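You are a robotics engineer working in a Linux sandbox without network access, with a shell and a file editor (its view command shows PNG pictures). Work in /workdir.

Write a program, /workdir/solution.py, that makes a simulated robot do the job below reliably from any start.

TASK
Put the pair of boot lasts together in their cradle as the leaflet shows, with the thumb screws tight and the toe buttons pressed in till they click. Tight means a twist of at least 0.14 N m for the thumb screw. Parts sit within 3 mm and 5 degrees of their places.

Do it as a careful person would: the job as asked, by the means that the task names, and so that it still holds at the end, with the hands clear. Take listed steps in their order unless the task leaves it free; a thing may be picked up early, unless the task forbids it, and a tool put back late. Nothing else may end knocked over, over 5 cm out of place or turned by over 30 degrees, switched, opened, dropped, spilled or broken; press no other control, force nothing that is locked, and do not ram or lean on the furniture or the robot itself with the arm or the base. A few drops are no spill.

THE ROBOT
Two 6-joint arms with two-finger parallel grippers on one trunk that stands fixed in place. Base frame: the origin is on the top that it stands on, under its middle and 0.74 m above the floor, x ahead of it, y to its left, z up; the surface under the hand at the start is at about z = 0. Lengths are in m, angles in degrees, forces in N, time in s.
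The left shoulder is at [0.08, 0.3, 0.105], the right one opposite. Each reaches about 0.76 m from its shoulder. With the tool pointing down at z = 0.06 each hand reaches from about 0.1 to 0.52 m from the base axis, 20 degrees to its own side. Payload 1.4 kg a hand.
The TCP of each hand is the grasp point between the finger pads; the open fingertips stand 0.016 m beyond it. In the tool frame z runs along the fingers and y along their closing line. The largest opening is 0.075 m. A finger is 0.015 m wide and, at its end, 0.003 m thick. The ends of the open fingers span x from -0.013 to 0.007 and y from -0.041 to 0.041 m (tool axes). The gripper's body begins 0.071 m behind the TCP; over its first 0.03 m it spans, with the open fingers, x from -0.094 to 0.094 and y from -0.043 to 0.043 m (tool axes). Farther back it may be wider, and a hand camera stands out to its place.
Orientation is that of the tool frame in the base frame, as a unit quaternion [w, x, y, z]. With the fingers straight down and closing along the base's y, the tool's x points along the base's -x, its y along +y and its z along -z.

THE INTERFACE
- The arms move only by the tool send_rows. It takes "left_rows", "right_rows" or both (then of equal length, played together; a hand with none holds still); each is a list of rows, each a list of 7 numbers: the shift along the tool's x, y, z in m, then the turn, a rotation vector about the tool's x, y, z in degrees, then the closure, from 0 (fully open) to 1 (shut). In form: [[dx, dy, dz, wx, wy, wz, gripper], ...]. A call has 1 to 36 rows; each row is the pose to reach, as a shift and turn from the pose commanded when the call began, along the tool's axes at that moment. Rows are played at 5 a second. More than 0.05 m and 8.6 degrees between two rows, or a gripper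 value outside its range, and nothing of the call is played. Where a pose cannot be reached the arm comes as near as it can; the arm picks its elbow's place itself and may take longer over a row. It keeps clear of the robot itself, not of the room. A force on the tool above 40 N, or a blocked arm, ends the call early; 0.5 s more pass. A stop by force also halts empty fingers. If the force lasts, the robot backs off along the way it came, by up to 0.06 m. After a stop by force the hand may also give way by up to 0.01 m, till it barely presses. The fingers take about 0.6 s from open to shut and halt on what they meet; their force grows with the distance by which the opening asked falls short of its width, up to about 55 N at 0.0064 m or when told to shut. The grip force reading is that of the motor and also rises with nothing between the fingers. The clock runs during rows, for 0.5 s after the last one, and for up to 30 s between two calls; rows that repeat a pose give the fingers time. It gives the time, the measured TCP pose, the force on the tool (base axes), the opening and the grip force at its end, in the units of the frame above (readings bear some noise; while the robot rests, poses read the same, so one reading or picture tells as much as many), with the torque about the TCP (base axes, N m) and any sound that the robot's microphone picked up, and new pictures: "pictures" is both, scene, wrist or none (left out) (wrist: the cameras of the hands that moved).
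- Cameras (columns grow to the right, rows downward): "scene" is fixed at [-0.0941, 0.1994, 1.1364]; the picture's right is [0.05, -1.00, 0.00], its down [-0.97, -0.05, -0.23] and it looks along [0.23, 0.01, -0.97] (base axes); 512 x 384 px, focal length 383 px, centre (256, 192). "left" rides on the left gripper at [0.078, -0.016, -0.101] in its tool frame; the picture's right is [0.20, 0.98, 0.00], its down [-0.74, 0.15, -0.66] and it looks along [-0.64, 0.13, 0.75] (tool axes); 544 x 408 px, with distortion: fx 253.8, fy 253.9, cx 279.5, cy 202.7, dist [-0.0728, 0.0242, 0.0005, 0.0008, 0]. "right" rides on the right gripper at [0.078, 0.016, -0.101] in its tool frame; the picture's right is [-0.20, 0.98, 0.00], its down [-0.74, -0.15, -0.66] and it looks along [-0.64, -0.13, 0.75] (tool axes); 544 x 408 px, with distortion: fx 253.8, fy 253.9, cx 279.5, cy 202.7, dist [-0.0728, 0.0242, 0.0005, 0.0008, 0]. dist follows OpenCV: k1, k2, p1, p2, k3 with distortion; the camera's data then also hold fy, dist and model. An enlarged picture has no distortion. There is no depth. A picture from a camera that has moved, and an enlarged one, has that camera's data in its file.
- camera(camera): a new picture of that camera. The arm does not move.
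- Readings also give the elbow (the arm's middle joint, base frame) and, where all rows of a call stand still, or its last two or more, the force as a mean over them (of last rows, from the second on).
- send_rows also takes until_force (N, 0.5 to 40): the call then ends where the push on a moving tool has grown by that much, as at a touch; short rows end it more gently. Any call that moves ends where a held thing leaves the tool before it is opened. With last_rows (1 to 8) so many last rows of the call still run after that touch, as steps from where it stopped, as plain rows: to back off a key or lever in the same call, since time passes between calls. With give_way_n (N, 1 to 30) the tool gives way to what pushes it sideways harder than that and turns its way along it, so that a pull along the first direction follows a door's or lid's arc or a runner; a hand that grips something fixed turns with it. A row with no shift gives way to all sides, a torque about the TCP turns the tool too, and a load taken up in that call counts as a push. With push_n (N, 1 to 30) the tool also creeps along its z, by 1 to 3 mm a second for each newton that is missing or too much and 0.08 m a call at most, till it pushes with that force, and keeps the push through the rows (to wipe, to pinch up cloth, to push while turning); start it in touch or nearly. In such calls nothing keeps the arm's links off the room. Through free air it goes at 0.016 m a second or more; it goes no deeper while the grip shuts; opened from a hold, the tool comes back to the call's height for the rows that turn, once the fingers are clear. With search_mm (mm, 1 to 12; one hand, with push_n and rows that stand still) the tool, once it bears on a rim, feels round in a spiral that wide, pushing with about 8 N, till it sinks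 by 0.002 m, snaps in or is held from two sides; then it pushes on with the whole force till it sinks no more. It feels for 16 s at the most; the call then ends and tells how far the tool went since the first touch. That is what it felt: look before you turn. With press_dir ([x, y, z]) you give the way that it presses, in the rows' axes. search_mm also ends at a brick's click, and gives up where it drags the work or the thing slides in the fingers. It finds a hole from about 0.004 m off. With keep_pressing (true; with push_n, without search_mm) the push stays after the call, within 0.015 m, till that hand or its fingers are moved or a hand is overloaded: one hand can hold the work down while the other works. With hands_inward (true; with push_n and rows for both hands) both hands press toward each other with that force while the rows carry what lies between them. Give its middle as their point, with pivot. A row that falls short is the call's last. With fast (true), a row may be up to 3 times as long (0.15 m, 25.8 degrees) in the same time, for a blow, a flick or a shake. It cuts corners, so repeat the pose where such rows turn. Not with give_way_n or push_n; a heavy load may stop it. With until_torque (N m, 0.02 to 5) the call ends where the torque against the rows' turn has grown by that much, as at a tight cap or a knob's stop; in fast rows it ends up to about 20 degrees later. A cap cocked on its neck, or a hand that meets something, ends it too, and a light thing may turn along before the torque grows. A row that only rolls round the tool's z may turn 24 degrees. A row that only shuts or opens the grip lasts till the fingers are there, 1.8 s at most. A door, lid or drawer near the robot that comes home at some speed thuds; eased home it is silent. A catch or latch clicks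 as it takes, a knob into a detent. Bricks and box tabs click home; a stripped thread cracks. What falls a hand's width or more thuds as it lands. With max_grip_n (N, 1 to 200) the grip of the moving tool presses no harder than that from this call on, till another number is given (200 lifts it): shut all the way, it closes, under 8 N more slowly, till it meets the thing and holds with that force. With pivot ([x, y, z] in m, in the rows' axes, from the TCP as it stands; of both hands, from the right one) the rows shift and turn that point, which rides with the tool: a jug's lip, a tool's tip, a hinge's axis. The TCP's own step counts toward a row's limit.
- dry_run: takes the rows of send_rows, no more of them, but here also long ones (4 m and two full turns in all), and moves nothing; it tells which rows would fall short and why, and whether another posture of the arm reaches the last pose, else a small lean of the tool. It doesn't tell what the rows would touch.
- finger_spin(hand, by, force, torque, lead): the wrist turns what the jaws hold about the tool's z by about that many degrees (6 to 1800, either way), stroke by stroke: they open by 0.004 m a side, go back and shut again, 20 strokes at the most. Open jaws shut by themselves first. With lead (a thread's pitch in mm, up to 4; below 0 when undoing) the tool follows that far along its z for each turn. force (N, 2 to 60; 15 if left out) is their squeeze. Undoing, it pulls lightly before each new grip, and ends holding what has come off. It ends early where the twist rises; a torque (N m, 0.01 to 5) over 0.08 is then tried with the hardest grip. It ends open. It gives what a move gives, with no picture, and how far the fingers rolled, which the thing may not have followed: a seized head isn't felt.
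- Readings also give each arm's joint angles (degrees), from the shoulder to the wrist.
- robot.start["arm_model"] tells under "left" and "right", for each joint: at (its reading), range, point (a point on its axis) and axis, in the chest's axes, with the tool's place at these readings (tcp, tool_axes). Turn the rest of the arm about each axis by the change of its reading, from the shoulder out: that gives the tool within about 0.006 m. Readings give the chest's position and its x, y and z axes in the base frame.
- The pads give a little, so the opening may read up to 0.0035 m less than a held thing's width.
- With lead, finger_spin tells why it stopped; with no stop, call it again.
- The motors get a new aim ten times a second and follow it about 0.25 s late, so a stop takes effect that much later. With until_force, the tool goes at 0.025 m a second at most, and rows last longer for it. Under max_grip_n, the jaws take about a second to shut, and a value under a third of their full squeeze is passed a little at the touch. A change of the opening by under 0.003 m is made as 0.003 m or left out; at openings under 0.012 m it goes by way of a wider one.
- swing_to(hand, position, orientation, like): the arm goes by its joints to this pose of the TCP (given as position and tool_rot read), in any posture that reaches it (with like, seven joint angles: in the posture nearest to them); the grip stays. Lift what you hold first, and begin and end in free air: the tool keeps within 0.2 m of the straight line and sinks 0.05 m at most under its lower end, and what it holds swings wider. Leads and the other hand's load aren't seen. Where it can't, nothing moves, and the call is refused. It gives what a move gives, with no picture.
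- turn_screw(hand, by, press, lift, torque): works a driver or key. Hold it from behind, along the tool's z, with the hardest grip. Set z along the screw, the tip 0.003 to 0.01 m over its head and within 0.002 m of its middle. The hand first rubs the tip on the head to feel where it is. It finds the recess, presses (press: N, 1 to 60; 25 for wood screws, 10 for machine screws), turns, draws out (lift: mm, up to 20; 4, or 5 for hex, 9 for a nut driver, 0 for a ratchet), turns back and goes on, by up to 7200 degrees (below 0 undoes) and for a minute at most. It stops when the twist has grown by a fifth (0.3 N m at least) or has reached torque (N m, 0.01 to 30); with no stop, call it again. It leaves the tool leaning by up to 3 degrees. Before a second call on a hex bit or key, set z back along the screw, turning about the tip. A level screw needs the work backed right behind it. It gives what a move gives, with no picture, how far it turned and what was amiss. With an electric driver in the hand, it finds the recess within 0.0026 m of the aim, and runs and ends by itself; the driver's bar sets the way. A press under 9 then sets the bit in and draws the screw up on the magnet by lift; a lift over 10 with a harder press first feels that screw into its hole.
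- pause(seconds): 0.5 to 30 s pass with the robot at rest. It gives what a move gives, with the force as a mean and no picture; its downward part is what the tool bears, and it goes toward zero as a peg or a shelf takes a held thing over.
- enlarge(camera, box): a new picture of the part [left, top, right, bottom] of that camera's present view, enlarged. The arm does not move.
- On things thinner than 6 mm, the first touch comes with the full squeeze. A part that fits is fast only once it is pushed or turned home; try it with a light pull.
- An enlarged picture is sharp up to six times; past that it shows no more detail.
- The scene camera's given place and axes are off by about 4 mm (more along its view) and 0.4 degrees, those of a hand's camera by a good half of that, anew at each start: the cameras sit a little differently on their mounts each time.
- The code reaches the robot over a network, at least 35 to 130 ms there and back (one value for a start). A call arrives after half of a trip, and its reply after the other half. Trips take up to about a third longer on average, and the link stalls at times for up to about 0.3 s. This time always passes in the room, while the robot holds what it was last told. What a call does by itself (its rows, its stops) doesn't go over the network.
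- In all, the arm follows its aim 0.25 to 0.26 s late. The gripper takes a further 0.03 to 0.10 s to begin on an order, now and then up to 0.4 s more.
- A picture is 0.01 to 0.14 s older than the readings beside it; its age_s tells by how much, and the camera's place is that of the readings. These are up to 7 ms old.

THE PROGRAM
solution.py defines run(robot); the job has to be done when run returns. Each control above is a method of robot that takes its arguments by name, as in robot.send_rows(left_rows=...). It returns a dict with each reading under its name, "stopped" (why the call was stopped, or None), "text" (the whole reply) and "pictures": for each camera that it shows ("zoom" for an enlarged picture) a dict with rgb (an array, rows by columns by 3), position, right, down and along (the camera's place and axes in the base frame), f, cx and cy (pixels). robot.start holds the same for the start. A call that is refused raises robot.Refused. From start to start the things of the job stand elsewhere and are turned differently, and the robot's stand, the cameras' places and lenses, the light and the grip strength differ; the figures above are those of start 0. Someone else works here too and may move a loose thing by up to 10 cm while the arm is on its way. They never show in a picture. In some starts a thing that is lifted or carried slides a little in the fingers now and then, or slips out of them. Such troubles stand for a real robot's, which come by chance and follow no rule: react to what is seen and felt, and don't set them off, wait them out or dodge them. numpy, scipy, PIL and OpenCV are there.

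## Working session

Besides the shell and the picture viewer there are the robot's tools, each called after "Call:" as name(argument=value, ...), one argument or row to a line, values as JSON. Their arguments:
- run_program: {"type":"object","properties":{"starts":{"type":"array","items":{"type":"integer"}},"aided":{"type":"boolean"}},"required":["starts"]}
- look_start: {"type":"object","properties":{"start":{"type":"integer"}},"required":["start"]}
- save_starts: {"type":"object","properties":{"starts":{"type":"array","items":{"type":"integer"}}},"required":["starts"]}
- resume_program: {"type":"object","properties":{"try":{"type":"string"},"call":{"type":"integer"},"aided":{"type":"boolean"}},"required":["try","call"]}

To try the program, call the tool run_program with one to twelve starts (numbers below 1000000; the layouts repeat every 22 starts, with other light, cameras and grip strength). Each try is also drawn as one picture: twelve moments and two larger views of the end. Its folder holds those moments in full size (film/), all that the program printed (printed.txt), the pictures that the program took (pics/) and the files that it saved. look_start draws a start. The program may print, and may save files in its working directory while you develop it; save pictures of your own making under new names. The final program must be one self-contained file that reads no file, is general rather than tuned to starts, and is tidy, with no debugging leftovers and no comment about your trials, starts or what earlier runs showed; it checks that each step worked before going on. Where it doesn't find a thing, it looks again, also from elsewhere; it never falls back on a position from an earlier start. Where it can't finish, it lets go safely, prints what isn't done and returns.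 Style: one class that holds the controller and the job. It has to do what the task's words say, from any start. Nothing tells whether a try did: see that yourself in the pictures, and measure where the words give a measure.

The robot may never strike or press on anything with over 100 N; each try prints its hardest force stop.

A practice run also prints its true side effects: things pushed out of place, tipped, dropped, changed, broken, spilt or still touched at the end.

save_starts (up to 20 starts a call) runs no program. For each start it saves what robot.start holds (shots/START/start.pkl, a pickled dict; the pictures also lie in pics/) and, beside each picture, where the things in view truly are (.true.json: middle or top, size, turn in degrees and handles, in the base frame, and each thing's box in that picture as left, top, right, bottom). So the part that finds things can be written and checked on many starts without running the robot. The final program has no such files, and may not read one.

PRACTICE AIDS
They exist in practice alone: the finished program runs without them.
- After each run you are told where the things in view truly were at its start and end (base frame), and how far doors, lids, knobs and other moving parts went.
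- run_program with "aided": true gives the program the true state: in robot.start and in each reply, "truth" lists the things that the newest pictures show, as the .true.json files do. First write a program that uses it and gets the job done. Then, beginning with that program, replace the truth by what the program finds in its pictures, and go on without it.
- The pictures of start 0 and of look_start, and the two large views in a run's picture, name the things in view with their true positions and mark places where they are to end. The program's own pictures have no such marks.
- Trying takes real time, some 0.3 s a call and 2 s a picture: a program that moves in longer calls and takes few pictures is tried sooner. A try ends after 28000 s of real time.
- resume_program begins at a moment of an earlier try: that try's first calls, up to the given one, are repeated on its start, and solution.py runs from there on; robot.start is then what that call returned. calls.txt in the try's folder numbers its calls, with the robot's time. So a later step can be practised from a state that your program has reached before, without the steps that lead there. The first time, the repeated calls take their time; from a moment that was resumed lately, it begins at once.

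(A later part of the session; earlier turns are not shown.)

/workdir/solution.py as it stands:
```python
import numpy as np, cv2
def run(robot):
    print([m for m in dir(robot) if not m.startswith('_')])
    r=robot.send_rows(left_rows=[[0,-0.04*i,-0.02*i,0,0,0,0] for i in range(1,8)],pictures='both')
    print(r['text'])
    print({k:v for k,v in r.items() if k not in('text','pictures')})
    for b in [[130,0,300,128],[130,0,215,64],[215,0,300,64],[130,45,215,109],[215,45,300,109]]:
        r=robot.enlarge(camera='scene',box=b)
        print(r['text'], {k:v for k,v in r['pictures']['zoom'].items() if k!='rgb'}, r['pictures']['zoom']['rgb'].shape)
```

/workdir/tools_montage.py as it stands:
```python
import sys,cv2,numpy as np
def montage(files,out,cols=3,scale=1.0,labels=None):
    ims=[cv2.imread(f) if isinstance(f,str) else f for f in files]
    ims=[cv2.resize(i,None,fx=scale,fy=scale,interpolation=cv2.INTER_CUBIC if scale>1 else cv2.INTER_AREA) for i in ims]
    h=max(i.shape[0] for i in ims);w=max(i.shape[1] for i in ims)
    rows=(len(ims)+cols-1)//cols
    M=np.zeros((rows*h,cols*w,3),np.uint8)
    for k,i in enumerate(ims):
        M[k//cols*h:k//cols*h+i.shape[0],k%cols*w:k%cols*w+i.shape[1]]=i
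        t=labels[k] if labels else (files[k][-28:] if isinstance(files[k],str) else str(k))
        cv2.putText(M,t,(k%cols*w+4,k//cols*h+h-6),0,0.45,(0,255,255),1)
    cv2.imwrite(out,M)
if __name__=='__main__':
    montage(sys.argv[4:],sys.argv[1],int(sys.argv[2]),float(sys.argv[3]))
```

View /workdir/tmp/m.png

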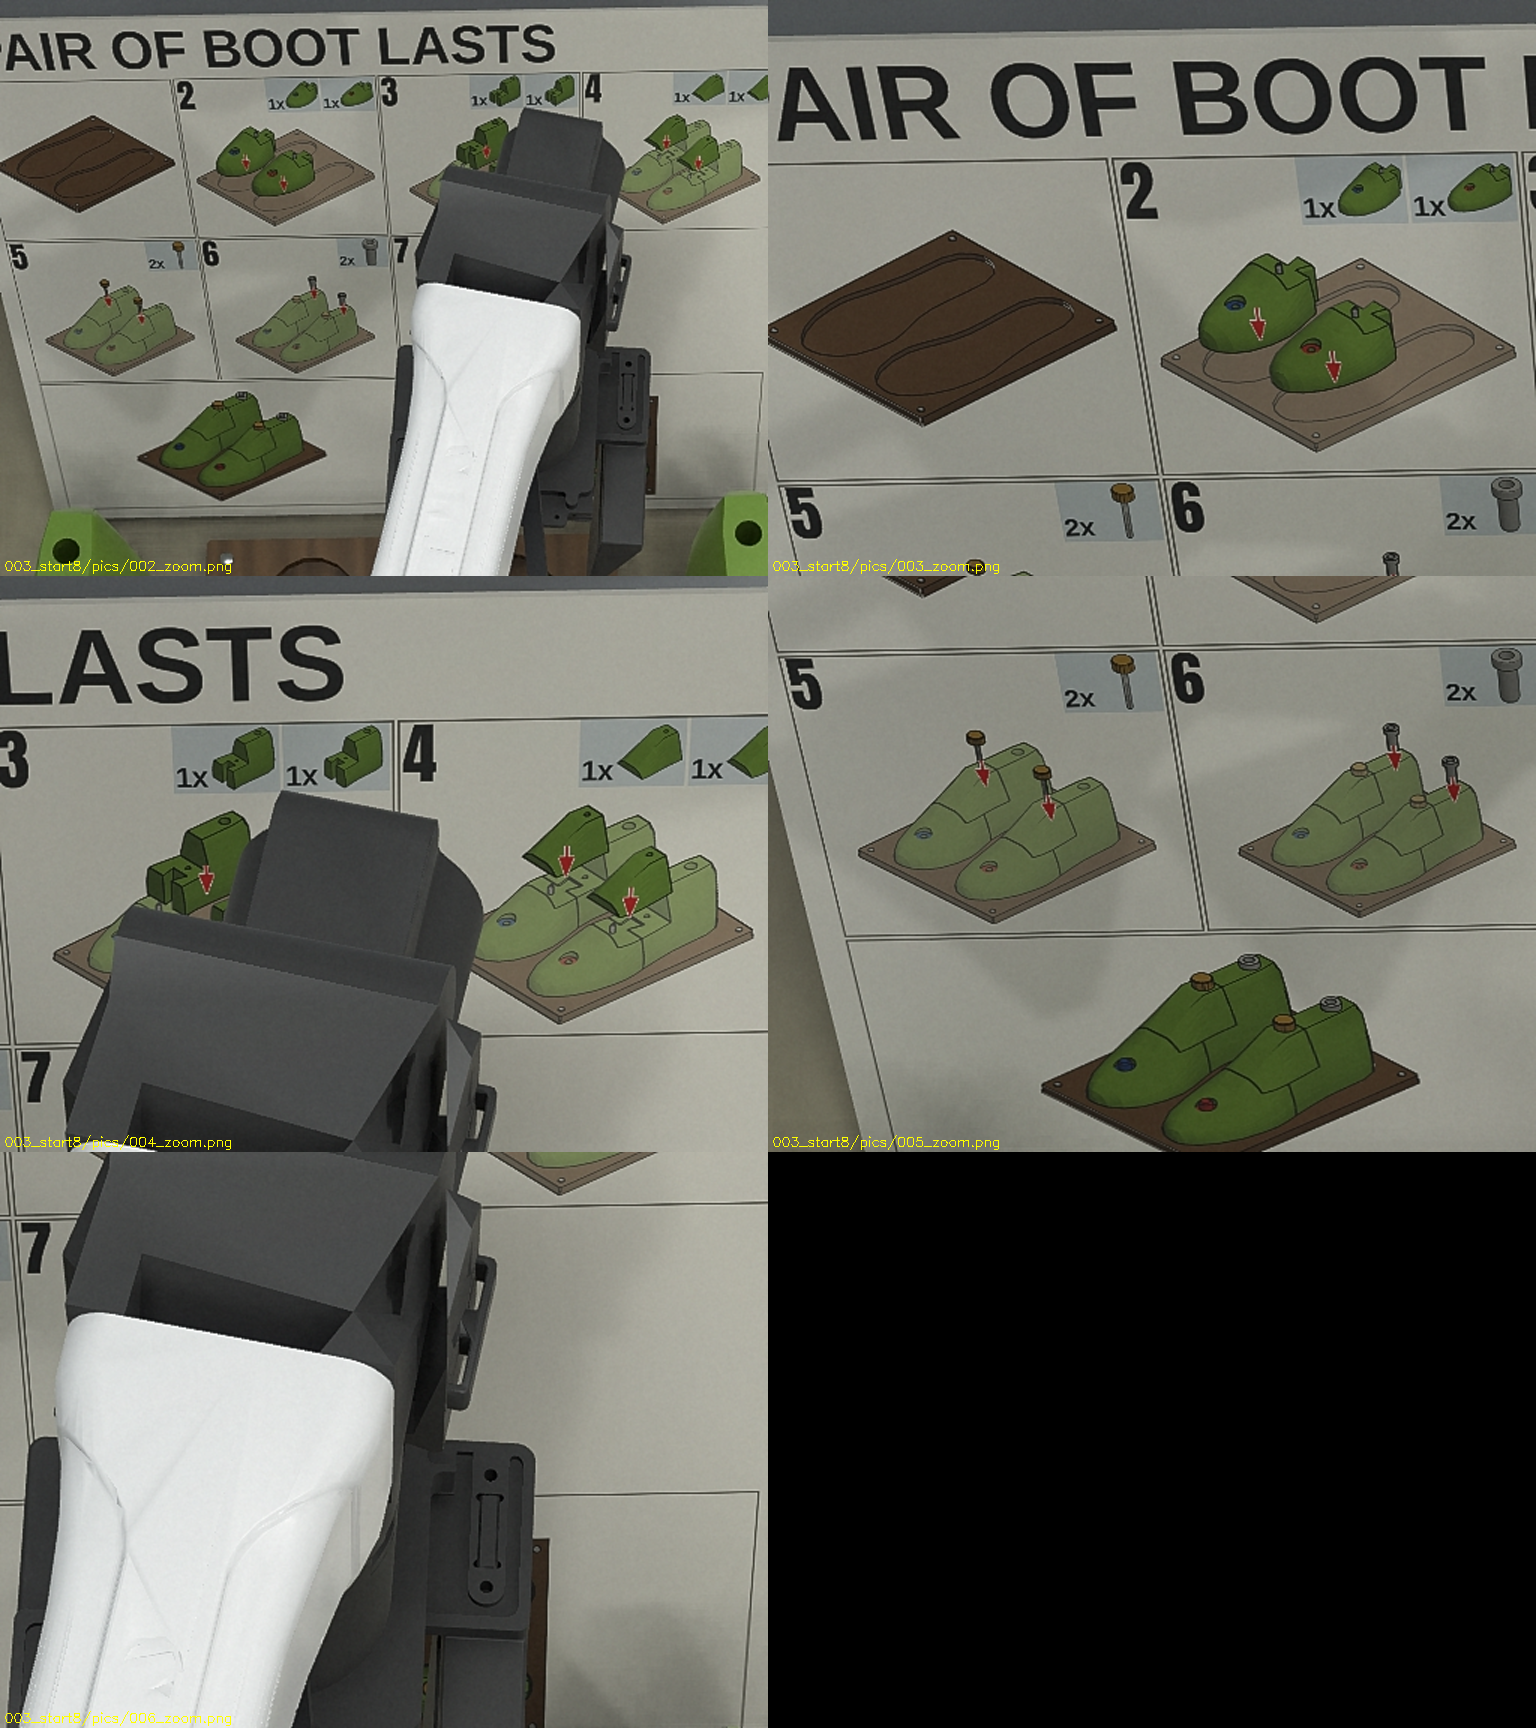

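View /workdir/runs/003_start8/film.png

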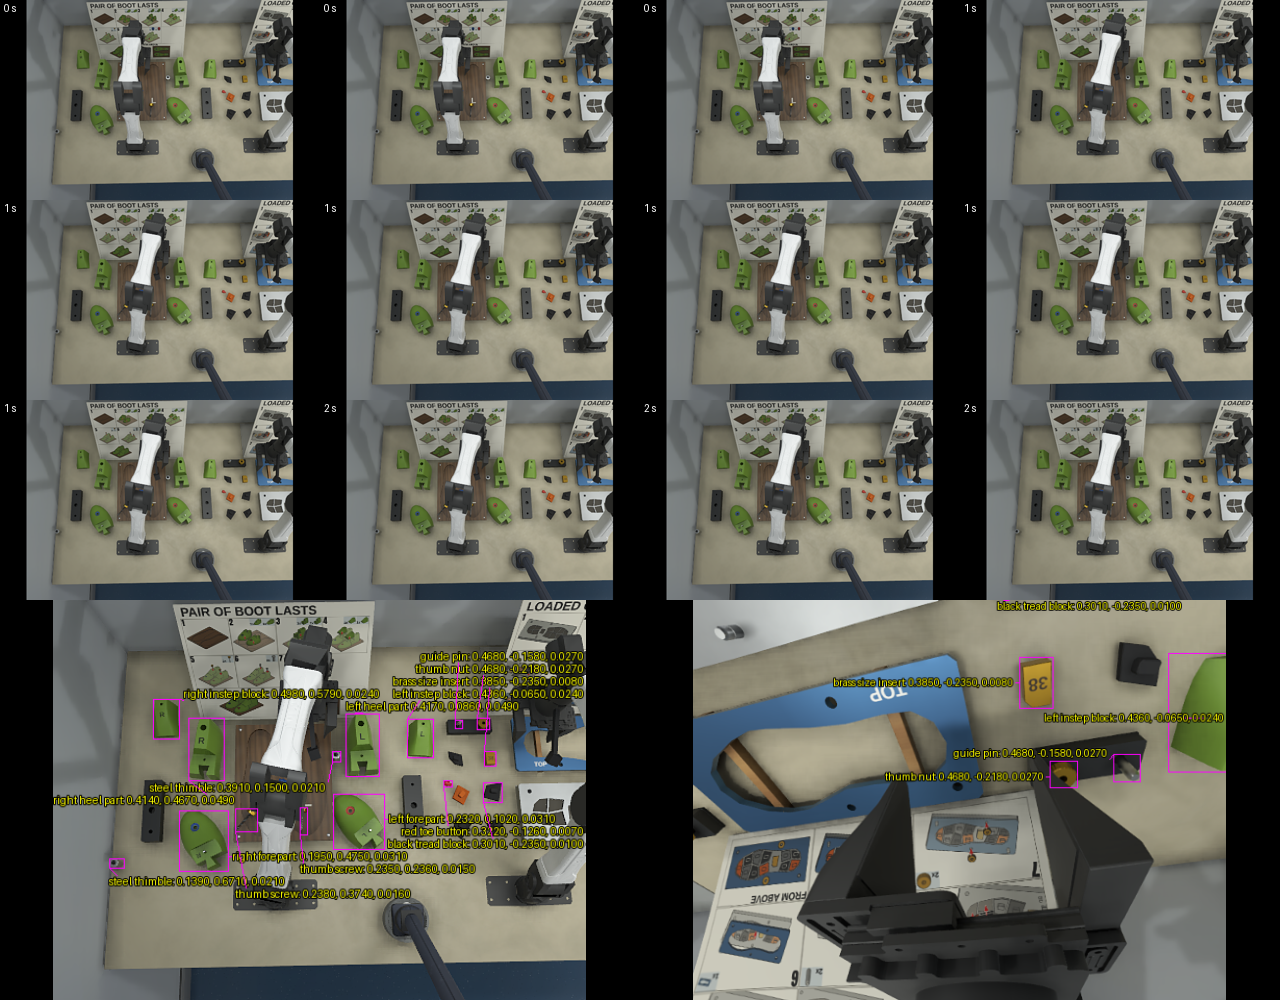

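```bash
cd /workdir && cat > kin_test.py <<'E'
import pickle,numpy as np
from scipy.spatial.transform import Rotation as Rot
np.set_printoptions(precision=4,suppress=True,linewidth=150)
for s in [0,1,2,5,8,13]:
    d=pickle.load(open(f'shots/{s}/start.pkl','rb'))
    print(s,d['chest position'],d['left_position'],d['left_tool_rot'],d['right_position'], d['pictures']['left']['f'],d['pictures']['left']['cx'],d['pictures']['left']['cy'],d['pictures']['left']['dist'],d['pictures']['scene']['f'],d['pictures']['scene']['position'])
    for h in ['left','right']:
        m=d['arm_model'][h]
        # bring to zero config
        P=np.array(m['point']);A=np.array(m['axis']);at=np.array(m['at'])
        T=np.eye(4);T[:3,:3]=np.array(m['tool_axes']).T;T[:3,3]=m['tcp']
        goal=np.array([0,0,0,90,90,90,0])
        M=np.eye(4);out=[]
        for i in [0,1,3,4,5,6]:
            out.append(np.r_[M[:3,:3]@P[i]+M[:3,3],M[:3,:3]@A[i]])
            R=Rot.from_rotvec(A[i]/np.linalg.norm(A[i])*np.radians(goal[i]-at[i])).as_matrix()
            E=np.eye(4);E[:3,:3]=R;E[:3,3]=P[i]-R@P[i]
            M=M@E
        if s in(0,5): print(h);print(np.array(out));print(M@T)
        p=d['pictures'][h];q=d[h+'_tool_rot'];R=Rot.from_quat(q[1:]+q[:1]).as_matrix()
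        print('  cam',R.T@(p['position']-d[h+'_position']),R.T@p['right'],R.T@p['along'])
E
python3 kin_test.py
```

```text
0 [-0.0, -0.0001, 0.1049] [0.3928, 0.2969, 0.1155] [-0.021, 0.0, 1.0, -0.002] [0.3977, -0.2965, 0.1226] 253.8 279.5 202.7 [-0.0728  0.0242  0.0005  0.0008  0.    ] 383.1 [-0.0941  0.1994  1.1364]
left
[[ 0.06    0.3    -0.0409  0.      0.     -1.    ]
 [ 0.08    0.2999  0.      0.      1.      0.    ]
 [ 0.08    0.2999  0.2641  0.      1.     -0.    ]
 [ 0.325   0.3     0.324   0.      1.     -0.    ]
 [ 0.3645  0.3     0.25    1.     -0.     -0.0001]
 [ 0.325   0.3     0.2147  0.0001 -0.      1.    ]]
[[-1.     -0.0001 -0.0001  0.281 ]
 [ 0.      1.      0.      0.3   ]
 [ 0.0001 -0.     -1.      0.0837]
 [ 0.      0.      0.      1.    ]]
  cam [ 0.0776 -0.0166 -0.1001] [ 0.203   0.9791 -0.0006] [-0.6437  0.1339  0.7534]
right
[[ 0.06   -0.3    -0.0409  0.      0.      1.    ]
 [ 0.08   -0.2999 -0.      0.      1.      0.    ]
 [ 0.08   -0.3     0.264   0.      1.      0.    ]
 [ 0.325  -0.2999  0.324   0.      1.      0.    ]
 [ 0.3645 -0.3     0.25   -1.      0.     -0.    ]
 [ 0.325  -0.3     0.2147 -0.0001 -0.0001 -1.    ]]
[[-1.      0.     -0.0001  0.281 ]
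 [ 0.      1.     -0.0001 -0.3   ]
 [ 0.0001 -0.0001 -1.      0.0837]
 [ 0.      0.      0.      1.    ]]
  cam [ 0.0777  0.0169 -0.1005] [-0.2034  0.9792  0.0012] [-0.6428 -0.1345  0.7543]
1 [0.0, -0.0001, 0.105] [0.3986, 0.2967, 0.1105] [-0.01, 0.0, 1.0, -0.003] [0.3973, -0.2971, 0.118] 253.8 279.5 202.7 [-0.0728  0.0242  0.0005  0.0008  0.    ] 527.5 [-0.3095  0.3393  1.4393]
  cam [ 0.0782 -0.0171 -0.1003] [ 0.2034  0.9791 -0.0011] [-0.6434  0.1345  0.7536]
  cam [ 0.0772  0.016  -0.1009] [-0.2017  0.9794  0.0001] [-0.6434 -0.1327  0.7538]
2 [-0.0001, -0.0001, 0.1049] [0.3966, 0.297, 0.1098] [-0.013, -0.001, 1.0, -0.001] [0.3981, -0.2963, 0.1176] 253.8 279.5 202.7 [-0.0728  0.0242  0.0005  0.0008  0.    ] 496.6 [ 0.0573 -0.6318  0.6966]
  cam [ 0.0777 -0.0162 -0.1001] [ 0.2032  0.9791 -0.0015] [-0.6412  0.1342  0.7555]
  cam [ 0.0774  0.017  -0.1005] [-0.2031  0.9792 -0.0006] [-0.642  -0.1328  0.7551]
5 [-0.0, 0.0002, 0.105] [0.1877, 0.6295, 0.1134] [-0.001, -0.003, 1.0, 0.01] [0.3957, -0.2964, 0.1227] 253.8 279.5 202.7 [-0.0728  0.0242  0.0005  0.0008  0.    ] 527.5 [-0.2561 -0.4777  0.8094]
left
[[ 0.06    0.3    -0.0409  0.      0.     -1.    ]
 [ 0.08    0.3     0.      0.      1.0001  0.    ]
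 [ 0.08    0.3     0.264   0.      1.0001 -0.    ]
 [ 0.325   0.3     0.3241  0.      1.0001 -0.    ]
 [ 0.3645  0.3     0.25    1.     -0.      0.    ]
 [ 0.325   0.3     0.2147  0.     -0.0001  1.    ]]
[[-1.     -0.0001 -0.      0.281 ]
 [-0.      1.      0.0001  0.3001]
 [ 0.      0.     -1.      0.0837]
 [ 0.      0.      0.      1.    ]]
  cam [ 0.0777 -0.0158 -0.1004] [0.2008 0.9797 0.0003] [-0.6438  0.1317  0.7538]
right
[[ 0.06   -0.3    -0.0409  0.      0.      1.    ]
 [ 0.08   -0.3     0.     -0.0001  1.      0.    ]
 [ 0.0799 -0.3     0.264  -0.0001  1.      0.    ]
 [ 0.325  -0.3     0.324  -0.0001  1.      0.    ]
 [ 0.3645 -0.3     0.25   -1.     -0.0001  0.    ]
 [ 0.3249 -0.3     0.2148 -0.     -0.0001 -1.    ]]
[[-1.     -0.     -0.      0.281 ]
 [ 0.      1.     -0.0001 -0.3   ]
 [ 0.      0.     -1.      0.0838]
 [ 0.      0.      0.      1.    ]]
  cam [ 0.0781  0.0171 -0.1007] [-0.2049  0.9788  0.0001] [-0.6428 -0.1345  0.7542]
8 [0.0001, -0.0, 0.105] [0.3964, 0.297, 0.1021] [-0.013, -0.001, 1.0, -0.002] [0.397, -0.2964, 0.1181] 253.8 279.5 202.7 [-0.0728  0.0242  0.0005  0.0008  0.    ] 452.4 [0.0427 0.1966 1.1325]
  cam [ 0.078  -0.0161 -0.1001] [0.2021 0.9794 0.0003] [-0.6443  0.1328  0.7532]
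  cam [ 0.0785  0.0162 -0.1007] [-0.2035  0.979   0.0008] [-0.6438 -0.1344  0.7533]
13 [0.0, -0.0, 0.105] [0.1597, 0.5417, 0.1108] [-0.002, -0.003, 1.0, 0.007] [0.3977, -0.2971, 0.1184] 253.8 279.5 202.7 [-0.0728  0.0242  0.0005  0.0008  0.    ] 519.2 [-0.2094 -0.4638  0.832 ]
  cam [ 0.0788 -0.0165 -0.1002] [0.2019 0.9794 0.0004] [-0.6442  0.1325  0.7534]
  cam [ 0.078   0.0156 -0.1009] [-0.2022  0.9794  0.0009] [-0.6435 -0.1335  0.7536]
```

```bash
mkdir -p /workdir/dev && cd /workdir/dev && cat > kin.py <<'E'
import numpy as np, cv2, time, pickle, os
from scipy.spatial.transform import Rotation as Rot
np.set_printoptions(precision=4,suppress=True,linewidth=170)
SIDE={'left':1.0,'right':-1.0}
LO=np.array([-148.,-88,2,-88,2,-118]);HI=np.array([173.,118,175,88,178,118])
DOWN=np.diag([-1.,1,-1])
def rx(a):
    c,s=np.cos(np.radians(a)),np.sin(np.radians(a));return np.array([[1,0,0],[0,c,-s],[0,s,c]])
def ry(a):
    c,s=np.cos(np.radians(a)),np.sin(np.radians(a));return np.array([[c,0,s],[0,1,0],[-s,0,c]])
def rz(a):
    c,s=np.cos(np.radians(a)),np.sin(np.radians(a));return np.array([[c,-s,0],[s,c,0],[0,0,1]])
def pose(R,p):
    T=np.eye(4);T[:3,:3]=R;T[:3,3]=p;return T
def inv(T):
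    return pose(T[:3,:3].T,-T[:3,:3].T@T[:3,3])
def rotvec(R): return cv2.Rodrigues(np.ascontiguousarray(R))[0].ravel()
def rotmat(v): return cv2.Rodrigues(np.asarray(v,float))[0]
def chain(hand,q):
    s=SIDE[hand]
    R1=rz(-s*q[0]);p1=np.array([0.06,0.3*s,0.105])
    p2=p1+R1@[0.02,0,0];R2=R1@ry(q[1])
    p3=p2+R2@[0,0,0.264];R3=R2@ry(q[2]-90)
    p4=p3+R3@[0.245,0,0.06];R4=R3@ry(q[3]-90)
    p5=p4+R4@[0,0,-0.074];R5=R4@rx(s*(q[4]-90))
    R=R5@rz(s*q[5])@DOWN
    pts=np.array([p1,p2,p3,p4,p5,p5])
    ax=np.array([[0,0,-s],R1[:,1],R1[:,1],R1[:,1],s*R4[:,0],s*R5[:,2]])
    return pose(R,p5+R@[0.044,0,0.1663]),pts,ax
def fk(hand,q): return chain(hand,q)[0]
def ik(hand,T):
    s=SIDE[hand];R=T[:3,:3]
    w=T[:3,3]-R@[0.044,0,0.1663]-[0.06,0.3*s,0.105]
    yaw=np.degrees(np.arctan2(w[1],w[0]))
    M=rz(-yaw)@R@DOWN
    roll=np.degrees(np.arcsin(np.clip(-M[1,2],-1,1)))
    pitch=np.degrees(np.arctan2(M[0,2],M[2,2]))
    spin=np.degrees(np.arctan2(M[1,0],M[1,1]))
    a=np.hypot(w[0],w[1])-0.02+0.074*np.sin(np.radians(pitch));b=w[2]+0.074*np.cos(np.radians(pitch))
    l1,l2,d=0.264,np.hypot(0.245,0.06),np.hypot(a,b)
    if d>l1+l2-1e-4 or d<0.03: return None
    j2=np.degrees(np.arctan2(a,b)-np.arccos((l1*l1+d*d-l2*l2)/(2*l1*d)))
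    j3=180+np.degrees(np.arctan2(0.06,0.245)-np.arccos((l1*l1+l2*l2-d*d)/(2*l1*l2)))
    return np.array([-s*yaw,j2,j3,pitch-j2-j3+180,90+s*roll,s*spin])
def margin(q): return -99. if q is None else float(np.min(np.minimum(q-LO,HI-q)))
def quat(R):
    x,y,z,w=Rot.from_matrix(R).as_quat();return [float(w),float(x),float(y),float(z)]
def read_pose(r,hand):
    q=r[hand+'_tool_rot'];return pose(Rot.from_quat(list(q[1:])+[q[0]]).as_matrix(),r[hand+'_position'])
def read_q(r,hand): return np.array(r[hand+'_joint angles'])[[0,1,3,4,5,6]]
def mount(hand):
    s=SIDE[hand];r=np.array([0.2028*s,0.9792,0]);a=np.array([-0.6433,0.1333*s,0.7539]);a/=np.linalg.norm(a);r-=a*(r@a);r/=np.linalg.norm(r)
    return pose(np.c_[r,np.cross(a,r),a],[0.078,-0.0163*s,-0.1005])
def cam_pose(p): return pose(np.c_[p['right'],p['down'],p['along']],p['position'])
E
cat > base.py <<'E'
class Dev:
    def __init__(s,robot):
        s.robot=robot;s.r=robot.start;s.cmd={};s.grip={'left':0.,'right':0.};s.log=[];s.n=0
    def note(s,r,tag):
        if 'left_position' in r: s.r=r
        s.n+=1
        s.log.append(dict(n=s.n,tag=tag,cmd={k:v.copy() for k,v in s.cmd.items()},state={k:v for k,v in s.r.items() if k not in('pictures','truth','arm_model')},text=r.get('text'),truth=r.get('truth'),pictures=r.get('pictures')))
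        return r
    def swing(s,hand,T,tag='swing'):
        q=ik(hand,T);like=[float(x) for x in np.insert(q,2,0)]
        r=s.robot.swing_to(hand=hand,position=[float(x) for x in T[:3,3]],orientation=quat(T[:3,:3]),like=like)
        s.cmd[hand]=T.copy();return s.note(r,tag)
    def play(s,hand,poses,grip=None,tag='',pictures='none',**kw):
        if grip is not None: s.grip[hand]=grip
        while poses:
            part,poses=poses[:36],poses[36:]
            rows=[]
            for T in part:
                D=inv(s.cmd[hand])@T
                rows.append([float(x) for x in np.r_[D[:3,3],np.degrees(rotvec(D[:3,:3])),s.grip[hand]]])
            r=s.robot.send_rows(**{hand+'_rows':rows},pictures='none' if poses else pictures,**kw)
            s.cmd[hand]=part[-1].copy();s.note(r,tag)
            if r['stopped'] or 'out of reach' in r['text']: print('STOP',tag,r['stopped'],[l for l in r['text'].split('\n') if 'reach' in l]);break
        return r
    def line(s,hand,T,step=0.03,turn=7,hold=0,**kw):
        A=s.cmd[hand];v=rotvec(A[:3,:3].T@T[:3,:3]);d=T[:3,3]-A[:3,3]
        n=max(1,int(np.ceil(max(np.linalg.norm(d)/step,np.degrees(np.linalg.norm(v))/turn))))
        return s.play(hand,[pose(A[:3,:3]@rotmat(v*k/n),A[:3,3]+d*k/n) for k in range(1,n+1)]+[T]*hold,**kw)
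    def joints(s,hand,q,hold=0,**kw):
        a=ik(hand,s.cmd[hand]);q=np.array(q,float);n=1
        while True:
            P=[fk(hand,a+(q-a)*k/n) for k in range(n+1)]
            if all(np.linalg.norm(A[:3,3]-B[:3,3])<0.04 and np.linalg.norm(rotvec(A[:3,:3].T@B[:3,:3]))<np.radians(8) for A,B in zip(P,P[1:])):break
            n+=1
        return s.play(hand,P[1:]+[P[-1]]*hold,**kw)
    def cam(s,c,tag=''): return s.note(s.robot.camera(camera=c),tag)['pictures'][c]
    def zoom(s,c,box,tag=''): return s.note(s.robot.enlarge(camera=c,box=[int(round(b)) for b in box]),tag)['pictures']['zoom']
    def save(s): pickle.dump(s.log,open('log.pkl','wb'))
def project(p,X):
    c=(np.asarray(X)-p['position'])@np.c_[p['right'],p['down'],p['along']]
    return np.stack([p['f']*c[...,0]/c[...,2]+p['cx'],p['f']*c[...,1]/c[...,2]+p['cy']],-1)
def err(A,B):
    return np.r_[(B[:3,3]-A[:3,3])*1000,np.degrees(rotvec(B[:3,:3]@A[:3,:3].T))].round(1)
E
cat > t.py <<'E'
from kin import *
for s in [0,5,13]:
    d=pickle.load(open(f'../shots/{s}/start.pkl','rb'))
    for h in SIDE:
        q=read_q(d,h);T=read_pose(d,h);print(q,ik(h,T),fk(h,q)[:3,3]-T[:3,3])
for z in [0.02,0.06,0.1,0.12,0.14,0.15,0.16,0.17,0.18]:
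    print(z,[ (round(x,2),int(ik('left',pose(DOWN,[x,0.3,z]))[3]) if ik('left',pose(DOWN,[x,0.3,z])) is not None else None) for x in np.arange(0.12,0.56,0.04).tolist()])
E
python3 t.py
cat > e1.py <<'E'
def run(robot):
    print(os.getcwd(),os.listdir('.'))
    d=Dev(robot);t=time.time()
    T=fk('left',[-70,5,55,60,90,0]);print(T)
    d.swing('left',fk('left',[0,15,65,75,90,0]));print(d.r['text']);print('swing',time.time()-t);t=time.time()
    d.joints('left',[-85,-10,65,75,90,0]);print(err(d.cmd['left'],read_pose(d.r,'left')),'move',time.time()-t);t=time.time()
    sc=d.cam('scene');print('cam',time.time()-t);t=time.time()
    for X,tag in [([0.23,0.10,0.03],'lf'),([0.417,0.086,0.05],'lh'),([0.436,-0.065,0.02],'li'),([0.195,0.475,0.03],'rf'),([0.414,0.467,0.05],'rh'),([0.498,0.579,0.02],'ri'),([0.23,0.28,0],'c1'),([0.40,0.28,0],'c2'),([0.66,0.22,0.14],'l7'),([0.55,0.2,0.04],'l8'),([0.27,-0.03,0.02],'hold')]:
        u,v=project(sc,X);w=43 if tag[0]!='c' else 64
        d.zoom('scene',[u-w,v-w*.75,u+w,v+w*.75],tag)
    print('zoom',time.time()-t)
    d.save()
E
cat kin.py base.py e1.py > ../solution.py
```

```text
[ 0.4 25.8 75.5 81.2 89.8  0.4] [ 0.3641 25.7893 75.4643 81.151  89.7556  0.359 ] [-0.0003 -0.0001 -0.0001]
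[ 0.4 26.  73.4 82.  89.7  0.4] [ 0.3725 25.9429 73.39   81.9254 89.6481  0.3686] [-0.0003  0.     -0.0003]
[-62.2  21.3  81.9  75.9  90.6 -61.9] [-62.2097  21.2154  81.9859  75.8403  90.6385 -61.8713] [ 0.0002  0.0001 -0.0001]
[ 0.4 26.  73.5 82.3 89.7  0.4] [ 0.4021 25.9157 73.4983 82.3026 89.646   0.2822] [ 0.     -0.0001 -0.0005]
[-58.9   1.6 106.2  71.6  90.5 -58.7] [-58.9331   1.6144 106.2364  71.5822  90.6119 -58.5923] [ 0.0005 -0.0001  0.0001]
[ 0.3 26.5 73.7 81.7 89.7  0.4] [ 0.2685 26.4578 73.7079 81.6657 89.6459  0.3774] [-0.0001  0.     -0.0002]
0.02 [(0.12, 64), (0.16, 57), (0.2, 52), (0.24, 50), (0.28, 50), (0.32, 52), (0.36, 54), (0.4, 58), (0.44, 63), (0.48, 70), (0.52, 83), (0.56, None)]
0.06 [(0.12, 74), (0.16, 67), (0.2, 63), (0.24, 61), (0.28, 60), (0.32, 61), (0.36, 63), (0.4, 66), (0.44, 71), (0.48, 79), (0.52, None), (0.56, None)]
0.1 [(0.12, 83), (0.16, 77), (0.2, 73), (0.24, 70), (0.28, 69), (0.32, 70), (0.36, 72), (0.4, 75), (0.44, 80), (0.48, 90), (0.52, None), (0.56, None)]
0.12 [(0.12, 87), (0.16, 81), (0.2, 77), (0.24, 75), (0.28, 74), (0.32, 74), (0.36, 76), (0.4, 79), (0.44, 85), (0.48, 98), (0.52, None), (0.56, None)]
0.14 [(0.12, 91), (0.16, 85), (0.2, 82), (0.24, 79), (0.28, 78), (0.32, 79), (0.36, 81), (0.4, 84), (0.44, 91), (0.48, None), (0.52, None), (0.56, None)]
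0.15 [(0.12, 93), (0.16, 88), (0.2, 84), (0.24, 82), (0.28, 81), (0.32, 81), (0.36, 83), (0.4, 87), (0.44, 94), (0.48, None), (0.52, None), (0.56, None)]
0.16 [(0.12, 95), (0.16, 90), (0.2, 86), (0.24, 84), (0.28, 83), (0.32, 83), (0.36, 85), (0.4, 89), (0.44, 97), (0.48, None), (0.52, None), (0.56, None)]
0.17 [(0.12, 96), (0.16, 92), (0.2, 88), (0.24, 86), (0.28, 85), (0.32, 86), (0.36, 88), (0.4, 92), (0.44, 101), (0.48, None), (0.52, None), (0.56, None)]
0.18 [(0.12, 98), (0.16, 94), (0.2, 90), (0.24, 88), (0.28, 87), (0.32, 88), (0.36, 90), (0.4, 95), (0.44, 107), (0.48, None), (0.52, None), (0.56, None)]
```

Call:
run_program(
  starts=[8],
  aided=true,
)

```text
start 8: the program crashed; ended at 5 s after 12 calls; force stops 0; side effects: none; picture: runs/004_start8/film.png
truly, at the start (base frame, m): left forepart middle [0.232, 0.102, 0.031], turned 40.0 degrees; left heel part middle [0.417, 0.086, 0.049], turned -177.0 degrees; left instep block middle [0.436, -0.065, 0.024], turned 176.0 degrees; steel thimble middle [0.391, 0.15, 0.021], turned -2.0 degrees; right forepart middle [0.195, 0.475, 0.031], turned 26.0 degrees; right heel part middle [0.414, 0.467, 0.049], turned 174.0 degrees; right instep block middle [0.498, 0.579, 0.024], turned -178.0 degrees; steel thimble middle [0.139, 0.671, 0.021], turned -114.0 degrees; thumb screw middle [0.235, 0.236, 0.015], turned 174.0 degrees; red toe button middle [0.322, -0.126, 0.007], turned -113.0 degrees; blue toe button middle [0.332, 0.282, 0.019], turned 152.0 degrees; brass size insert middle [0.385, -0.235, 0.008], turned -90.0 degrees; thumb nut middle [0.468, -0.218, 0.027], turned 90.0 degrees; black tread block middle [0.301, -0.235, 0.01], turned -97.0 degrees; guide pin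 middle [0.468, -0.158, 0.027], turned 90.0 degrees; blue mould frame middle [0.418, -0.45, 0.016], turned -90.0 degrees
truly, at the end (base frame, m): left forepart middle [0.232, 0.102, 0.031], turned 40.0 degrees; left heel part middle [0.417, 0.086, 0.049], turned -177.0 degrees; left instep block middle [0.436, -0.065, 0.024], turned 176.0 degrees; steel thimble middle [0.391, 0.15, 0.021], turned -2.0 degrees; right forepart middle [0.195, 0.475, 0.031], turned 26.0 degrees; right heel part middle [0.414, 0.467, 0.049], turned 174.0 degrees; right instep block middle [0.498, 0.579, 0.024], turned -178.0 degrees; thumb screw middle [0.235, 0.236, 0.015], turned 174.0 degrees; red toe button middle [0.322, -0.126, 0.007], turned -113.0 degrees; thumb screw middle [0.238, 0.374, 0.016], turned 139.0 degrees; blue toe button middle [0.332, 0.282, 0.019], turned 152.0 degrees; brass size insert middle [0.385, -0.235, 0.008], turned -90.0 degrees; thumb nut middle [0.468, -0.218, 0.027], turned 90.0 degrees; black tread block middle [0.301, -0.235, 0.01], turned -97.0 degrees; guide pin middle [0.468, -0.158, 0.027], turned 90.0 degrees; blue mould frame middle [0.418, -0.45, 0.016], turned -90.0 degrees
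/workdir/runs/004_start8 ['.link', 'solution.py', 'printed.txt', 'pics']
[[-0.171  -0.9397  0.2962  0.2007]
 [-0.4698  0.342   0.8138  0.6865]
 [-0.866   0.     -0.5     0.3842]
 [ 0.      0.      0.      1.    ]]
time: 0.9
left_position: [0.4402, 0.2989, 0.2308]
left_tool_rot: [0.226, 0.0, 0.974, -0.003]
left_wrist_force: [-0.7, -0.2, 0.1]
left_wrist_torque: [-0.01, 0.0, -0.01]
left_opening: 0.075
left_grip_force: 0.1
left_joint angles: [0.0, 14.2, 0.0, 65.0, 74.7, 89.6, 0.1]
left_elbow: [0.1452, 0.3, 0.3609]
right_position: [0.397, -0.2962, 0.1181]
right_tool_rot: [-0.019, 0.0, 1.0, 0.003]
right_wrist_force: [0.7, 0.5, 0.0]
right_wrist_torque: [0.0, 0.02, -0.01]
right_opening: 0.075
right_grip_force: 0.1
right_joint angles: [0.4, 26.7, 0.0, 73.5, 81.9, 89.7, 0.4]
right_elbow: [0.1991, -0.2992, 0.3409]
chest position: [0.0001, -0.0, 0.105]
chest axes: [[1.0, 0.0, 0.0], [0.0, 1.0, 0.0], [0.0, 0.0, 1.0]]
swing 0.7303810119628906
[ 1.1  0.3 -0.6  0.   0.2 -0.3] move 2.2406673431396484
cam 0.7502214908599854
Traceback (most recent call last):
  File "solution.py", line 107, in run
    d.zoom('scene',[u-w,v-w*.75,u+w,v+w*.75],tag)
    ~~~~~~^^^^^^^^^^^^^^^^^^^^^^^^^^^^^^^^^^^^^^^
  File "solution.py", line 91, in zoom
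    def zoom(s,c,box,tag=''): return s.note(s.robot.enlarge(camera=c,box=[int(round(b)) for b in box]),tag)['pictures']['zoom']
                                            ~~~~~~~~~~~~~~~^^^^^^^^^^^^^^^^^^^^^^^^^^^^^^^^^^^^^^^^^^^
Refused: -2 is not a number from 0 to 384
```

```bash
cd /workdir; R=$(ls -d runs/* | tail -1); ls $R; python3 tools_montage.py tmp/m.png 3 1 $R/pics/*zoom.png $R/pics/003_scene.png
```

```text
calls.txt
film
film.png
pics
printed.txt
solution.py
```

View /workdir/tmp/m.png

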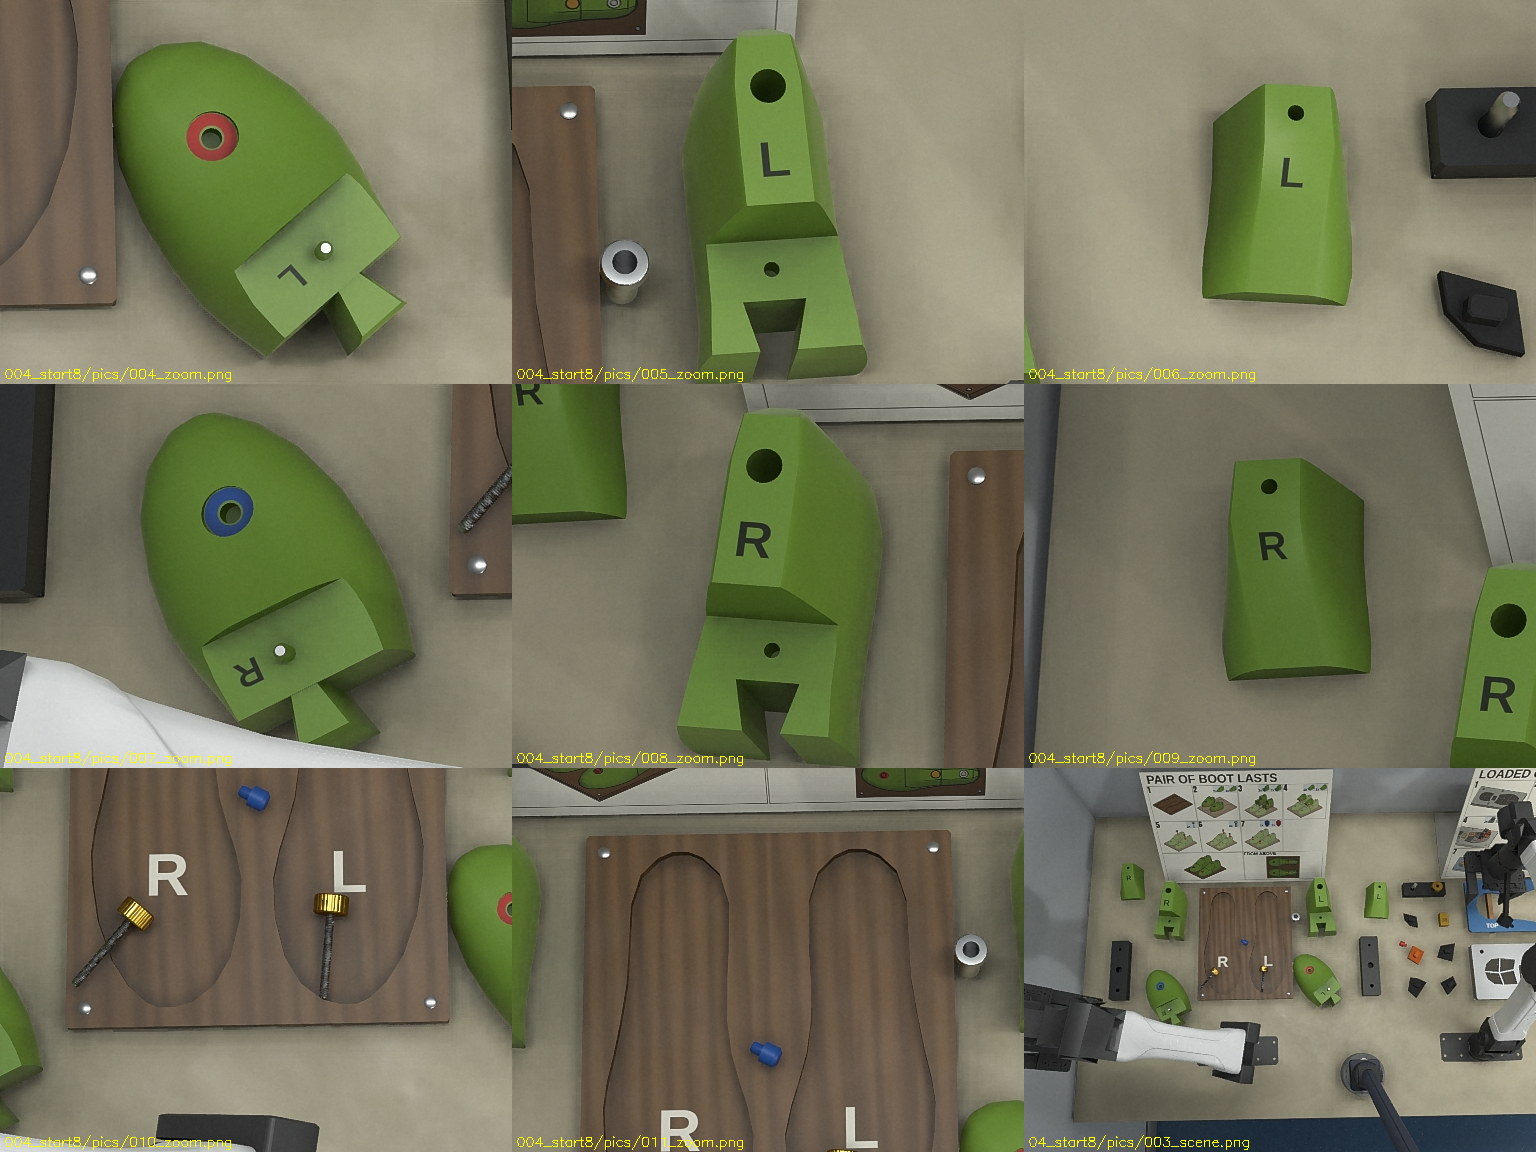

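```bash
cd /workdir/dev && python3 - <<'E'
import re
s=open('base.py').read()
s=s.replace("    def save(s)","""    def zoom_at(s,c,uv,w,tag=''):
        W,H=(512,384) if c=='scene' else (544,408)
        u=np.clip(uv[0],w,W-w);v=np.clip(uv[1],w*.75,H-w*.75)
        return s.zoom(c,[u-w,v-w*.75,u+w,v+w*.75],tag)
    def save(s)""")
open('base.py','w').write(s)
E
cat > e2.py <<'E'
def run(robot):
    d=Dev(robot);t=time.time()
    q=read_q(robot.start,'left');d.swing('left',fk('left',[q[0],0,60,60,90,0]))
    d.swing('right',fk('right',[0,0,60,60,90,0]))
    d.joints('left',[q[0],-35,40,60,90,0]);d.joints('left',[-60,-35,40,60,90,0])
    d.joints('right',[0,-35,40,60,90,0]);d.joints('right',[-60,-35,40,60,90,0])
    sc=d.cam('scene','full');tr=d.log[-1]['truth']
    if isinstance(tr,dict): tr=tr['things']
    for th in tr:
        if any(w in th['name'] for w in ['forepart','heel part','instep','thimble','screw','button']):
            X=np.array(th['centre']);dist=(X-sc['position'])@sc['along']
            d.zoom_at('scene',project(sc,X),max(43,1.25*max(th['size'])*sc['f']/dist/2*1.2),th['name'])
    h=[th['centre'] for th in tr if 'heel part' in th['name']]
    if len(h)==2:
        X=np.mean(h,0)*[1,1,0]-[0.08,0,0];dist=(X-sc['position'])@sc['along']
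        d.zoom_at('scene',project(sc,X),0.24*sc['f']/dist,'cradle')
        for dx in(-0.08,0.08):
            for dy in(-0.06,0.06): d.zoom_at('scene',project(sc,X+[dx,dy,0]),max(43,0.125*sc['f']/dist),'cradle part')
        d.zoom_at('scene',project(sc,X+[0.26,0,0.12]),0.25*sc['f']/dist,'leaflet')
    print(time.time()-t)
    d.save()
E
cat kin.py base.py e2.py > ../solution.py
```

```text
(no output)
```

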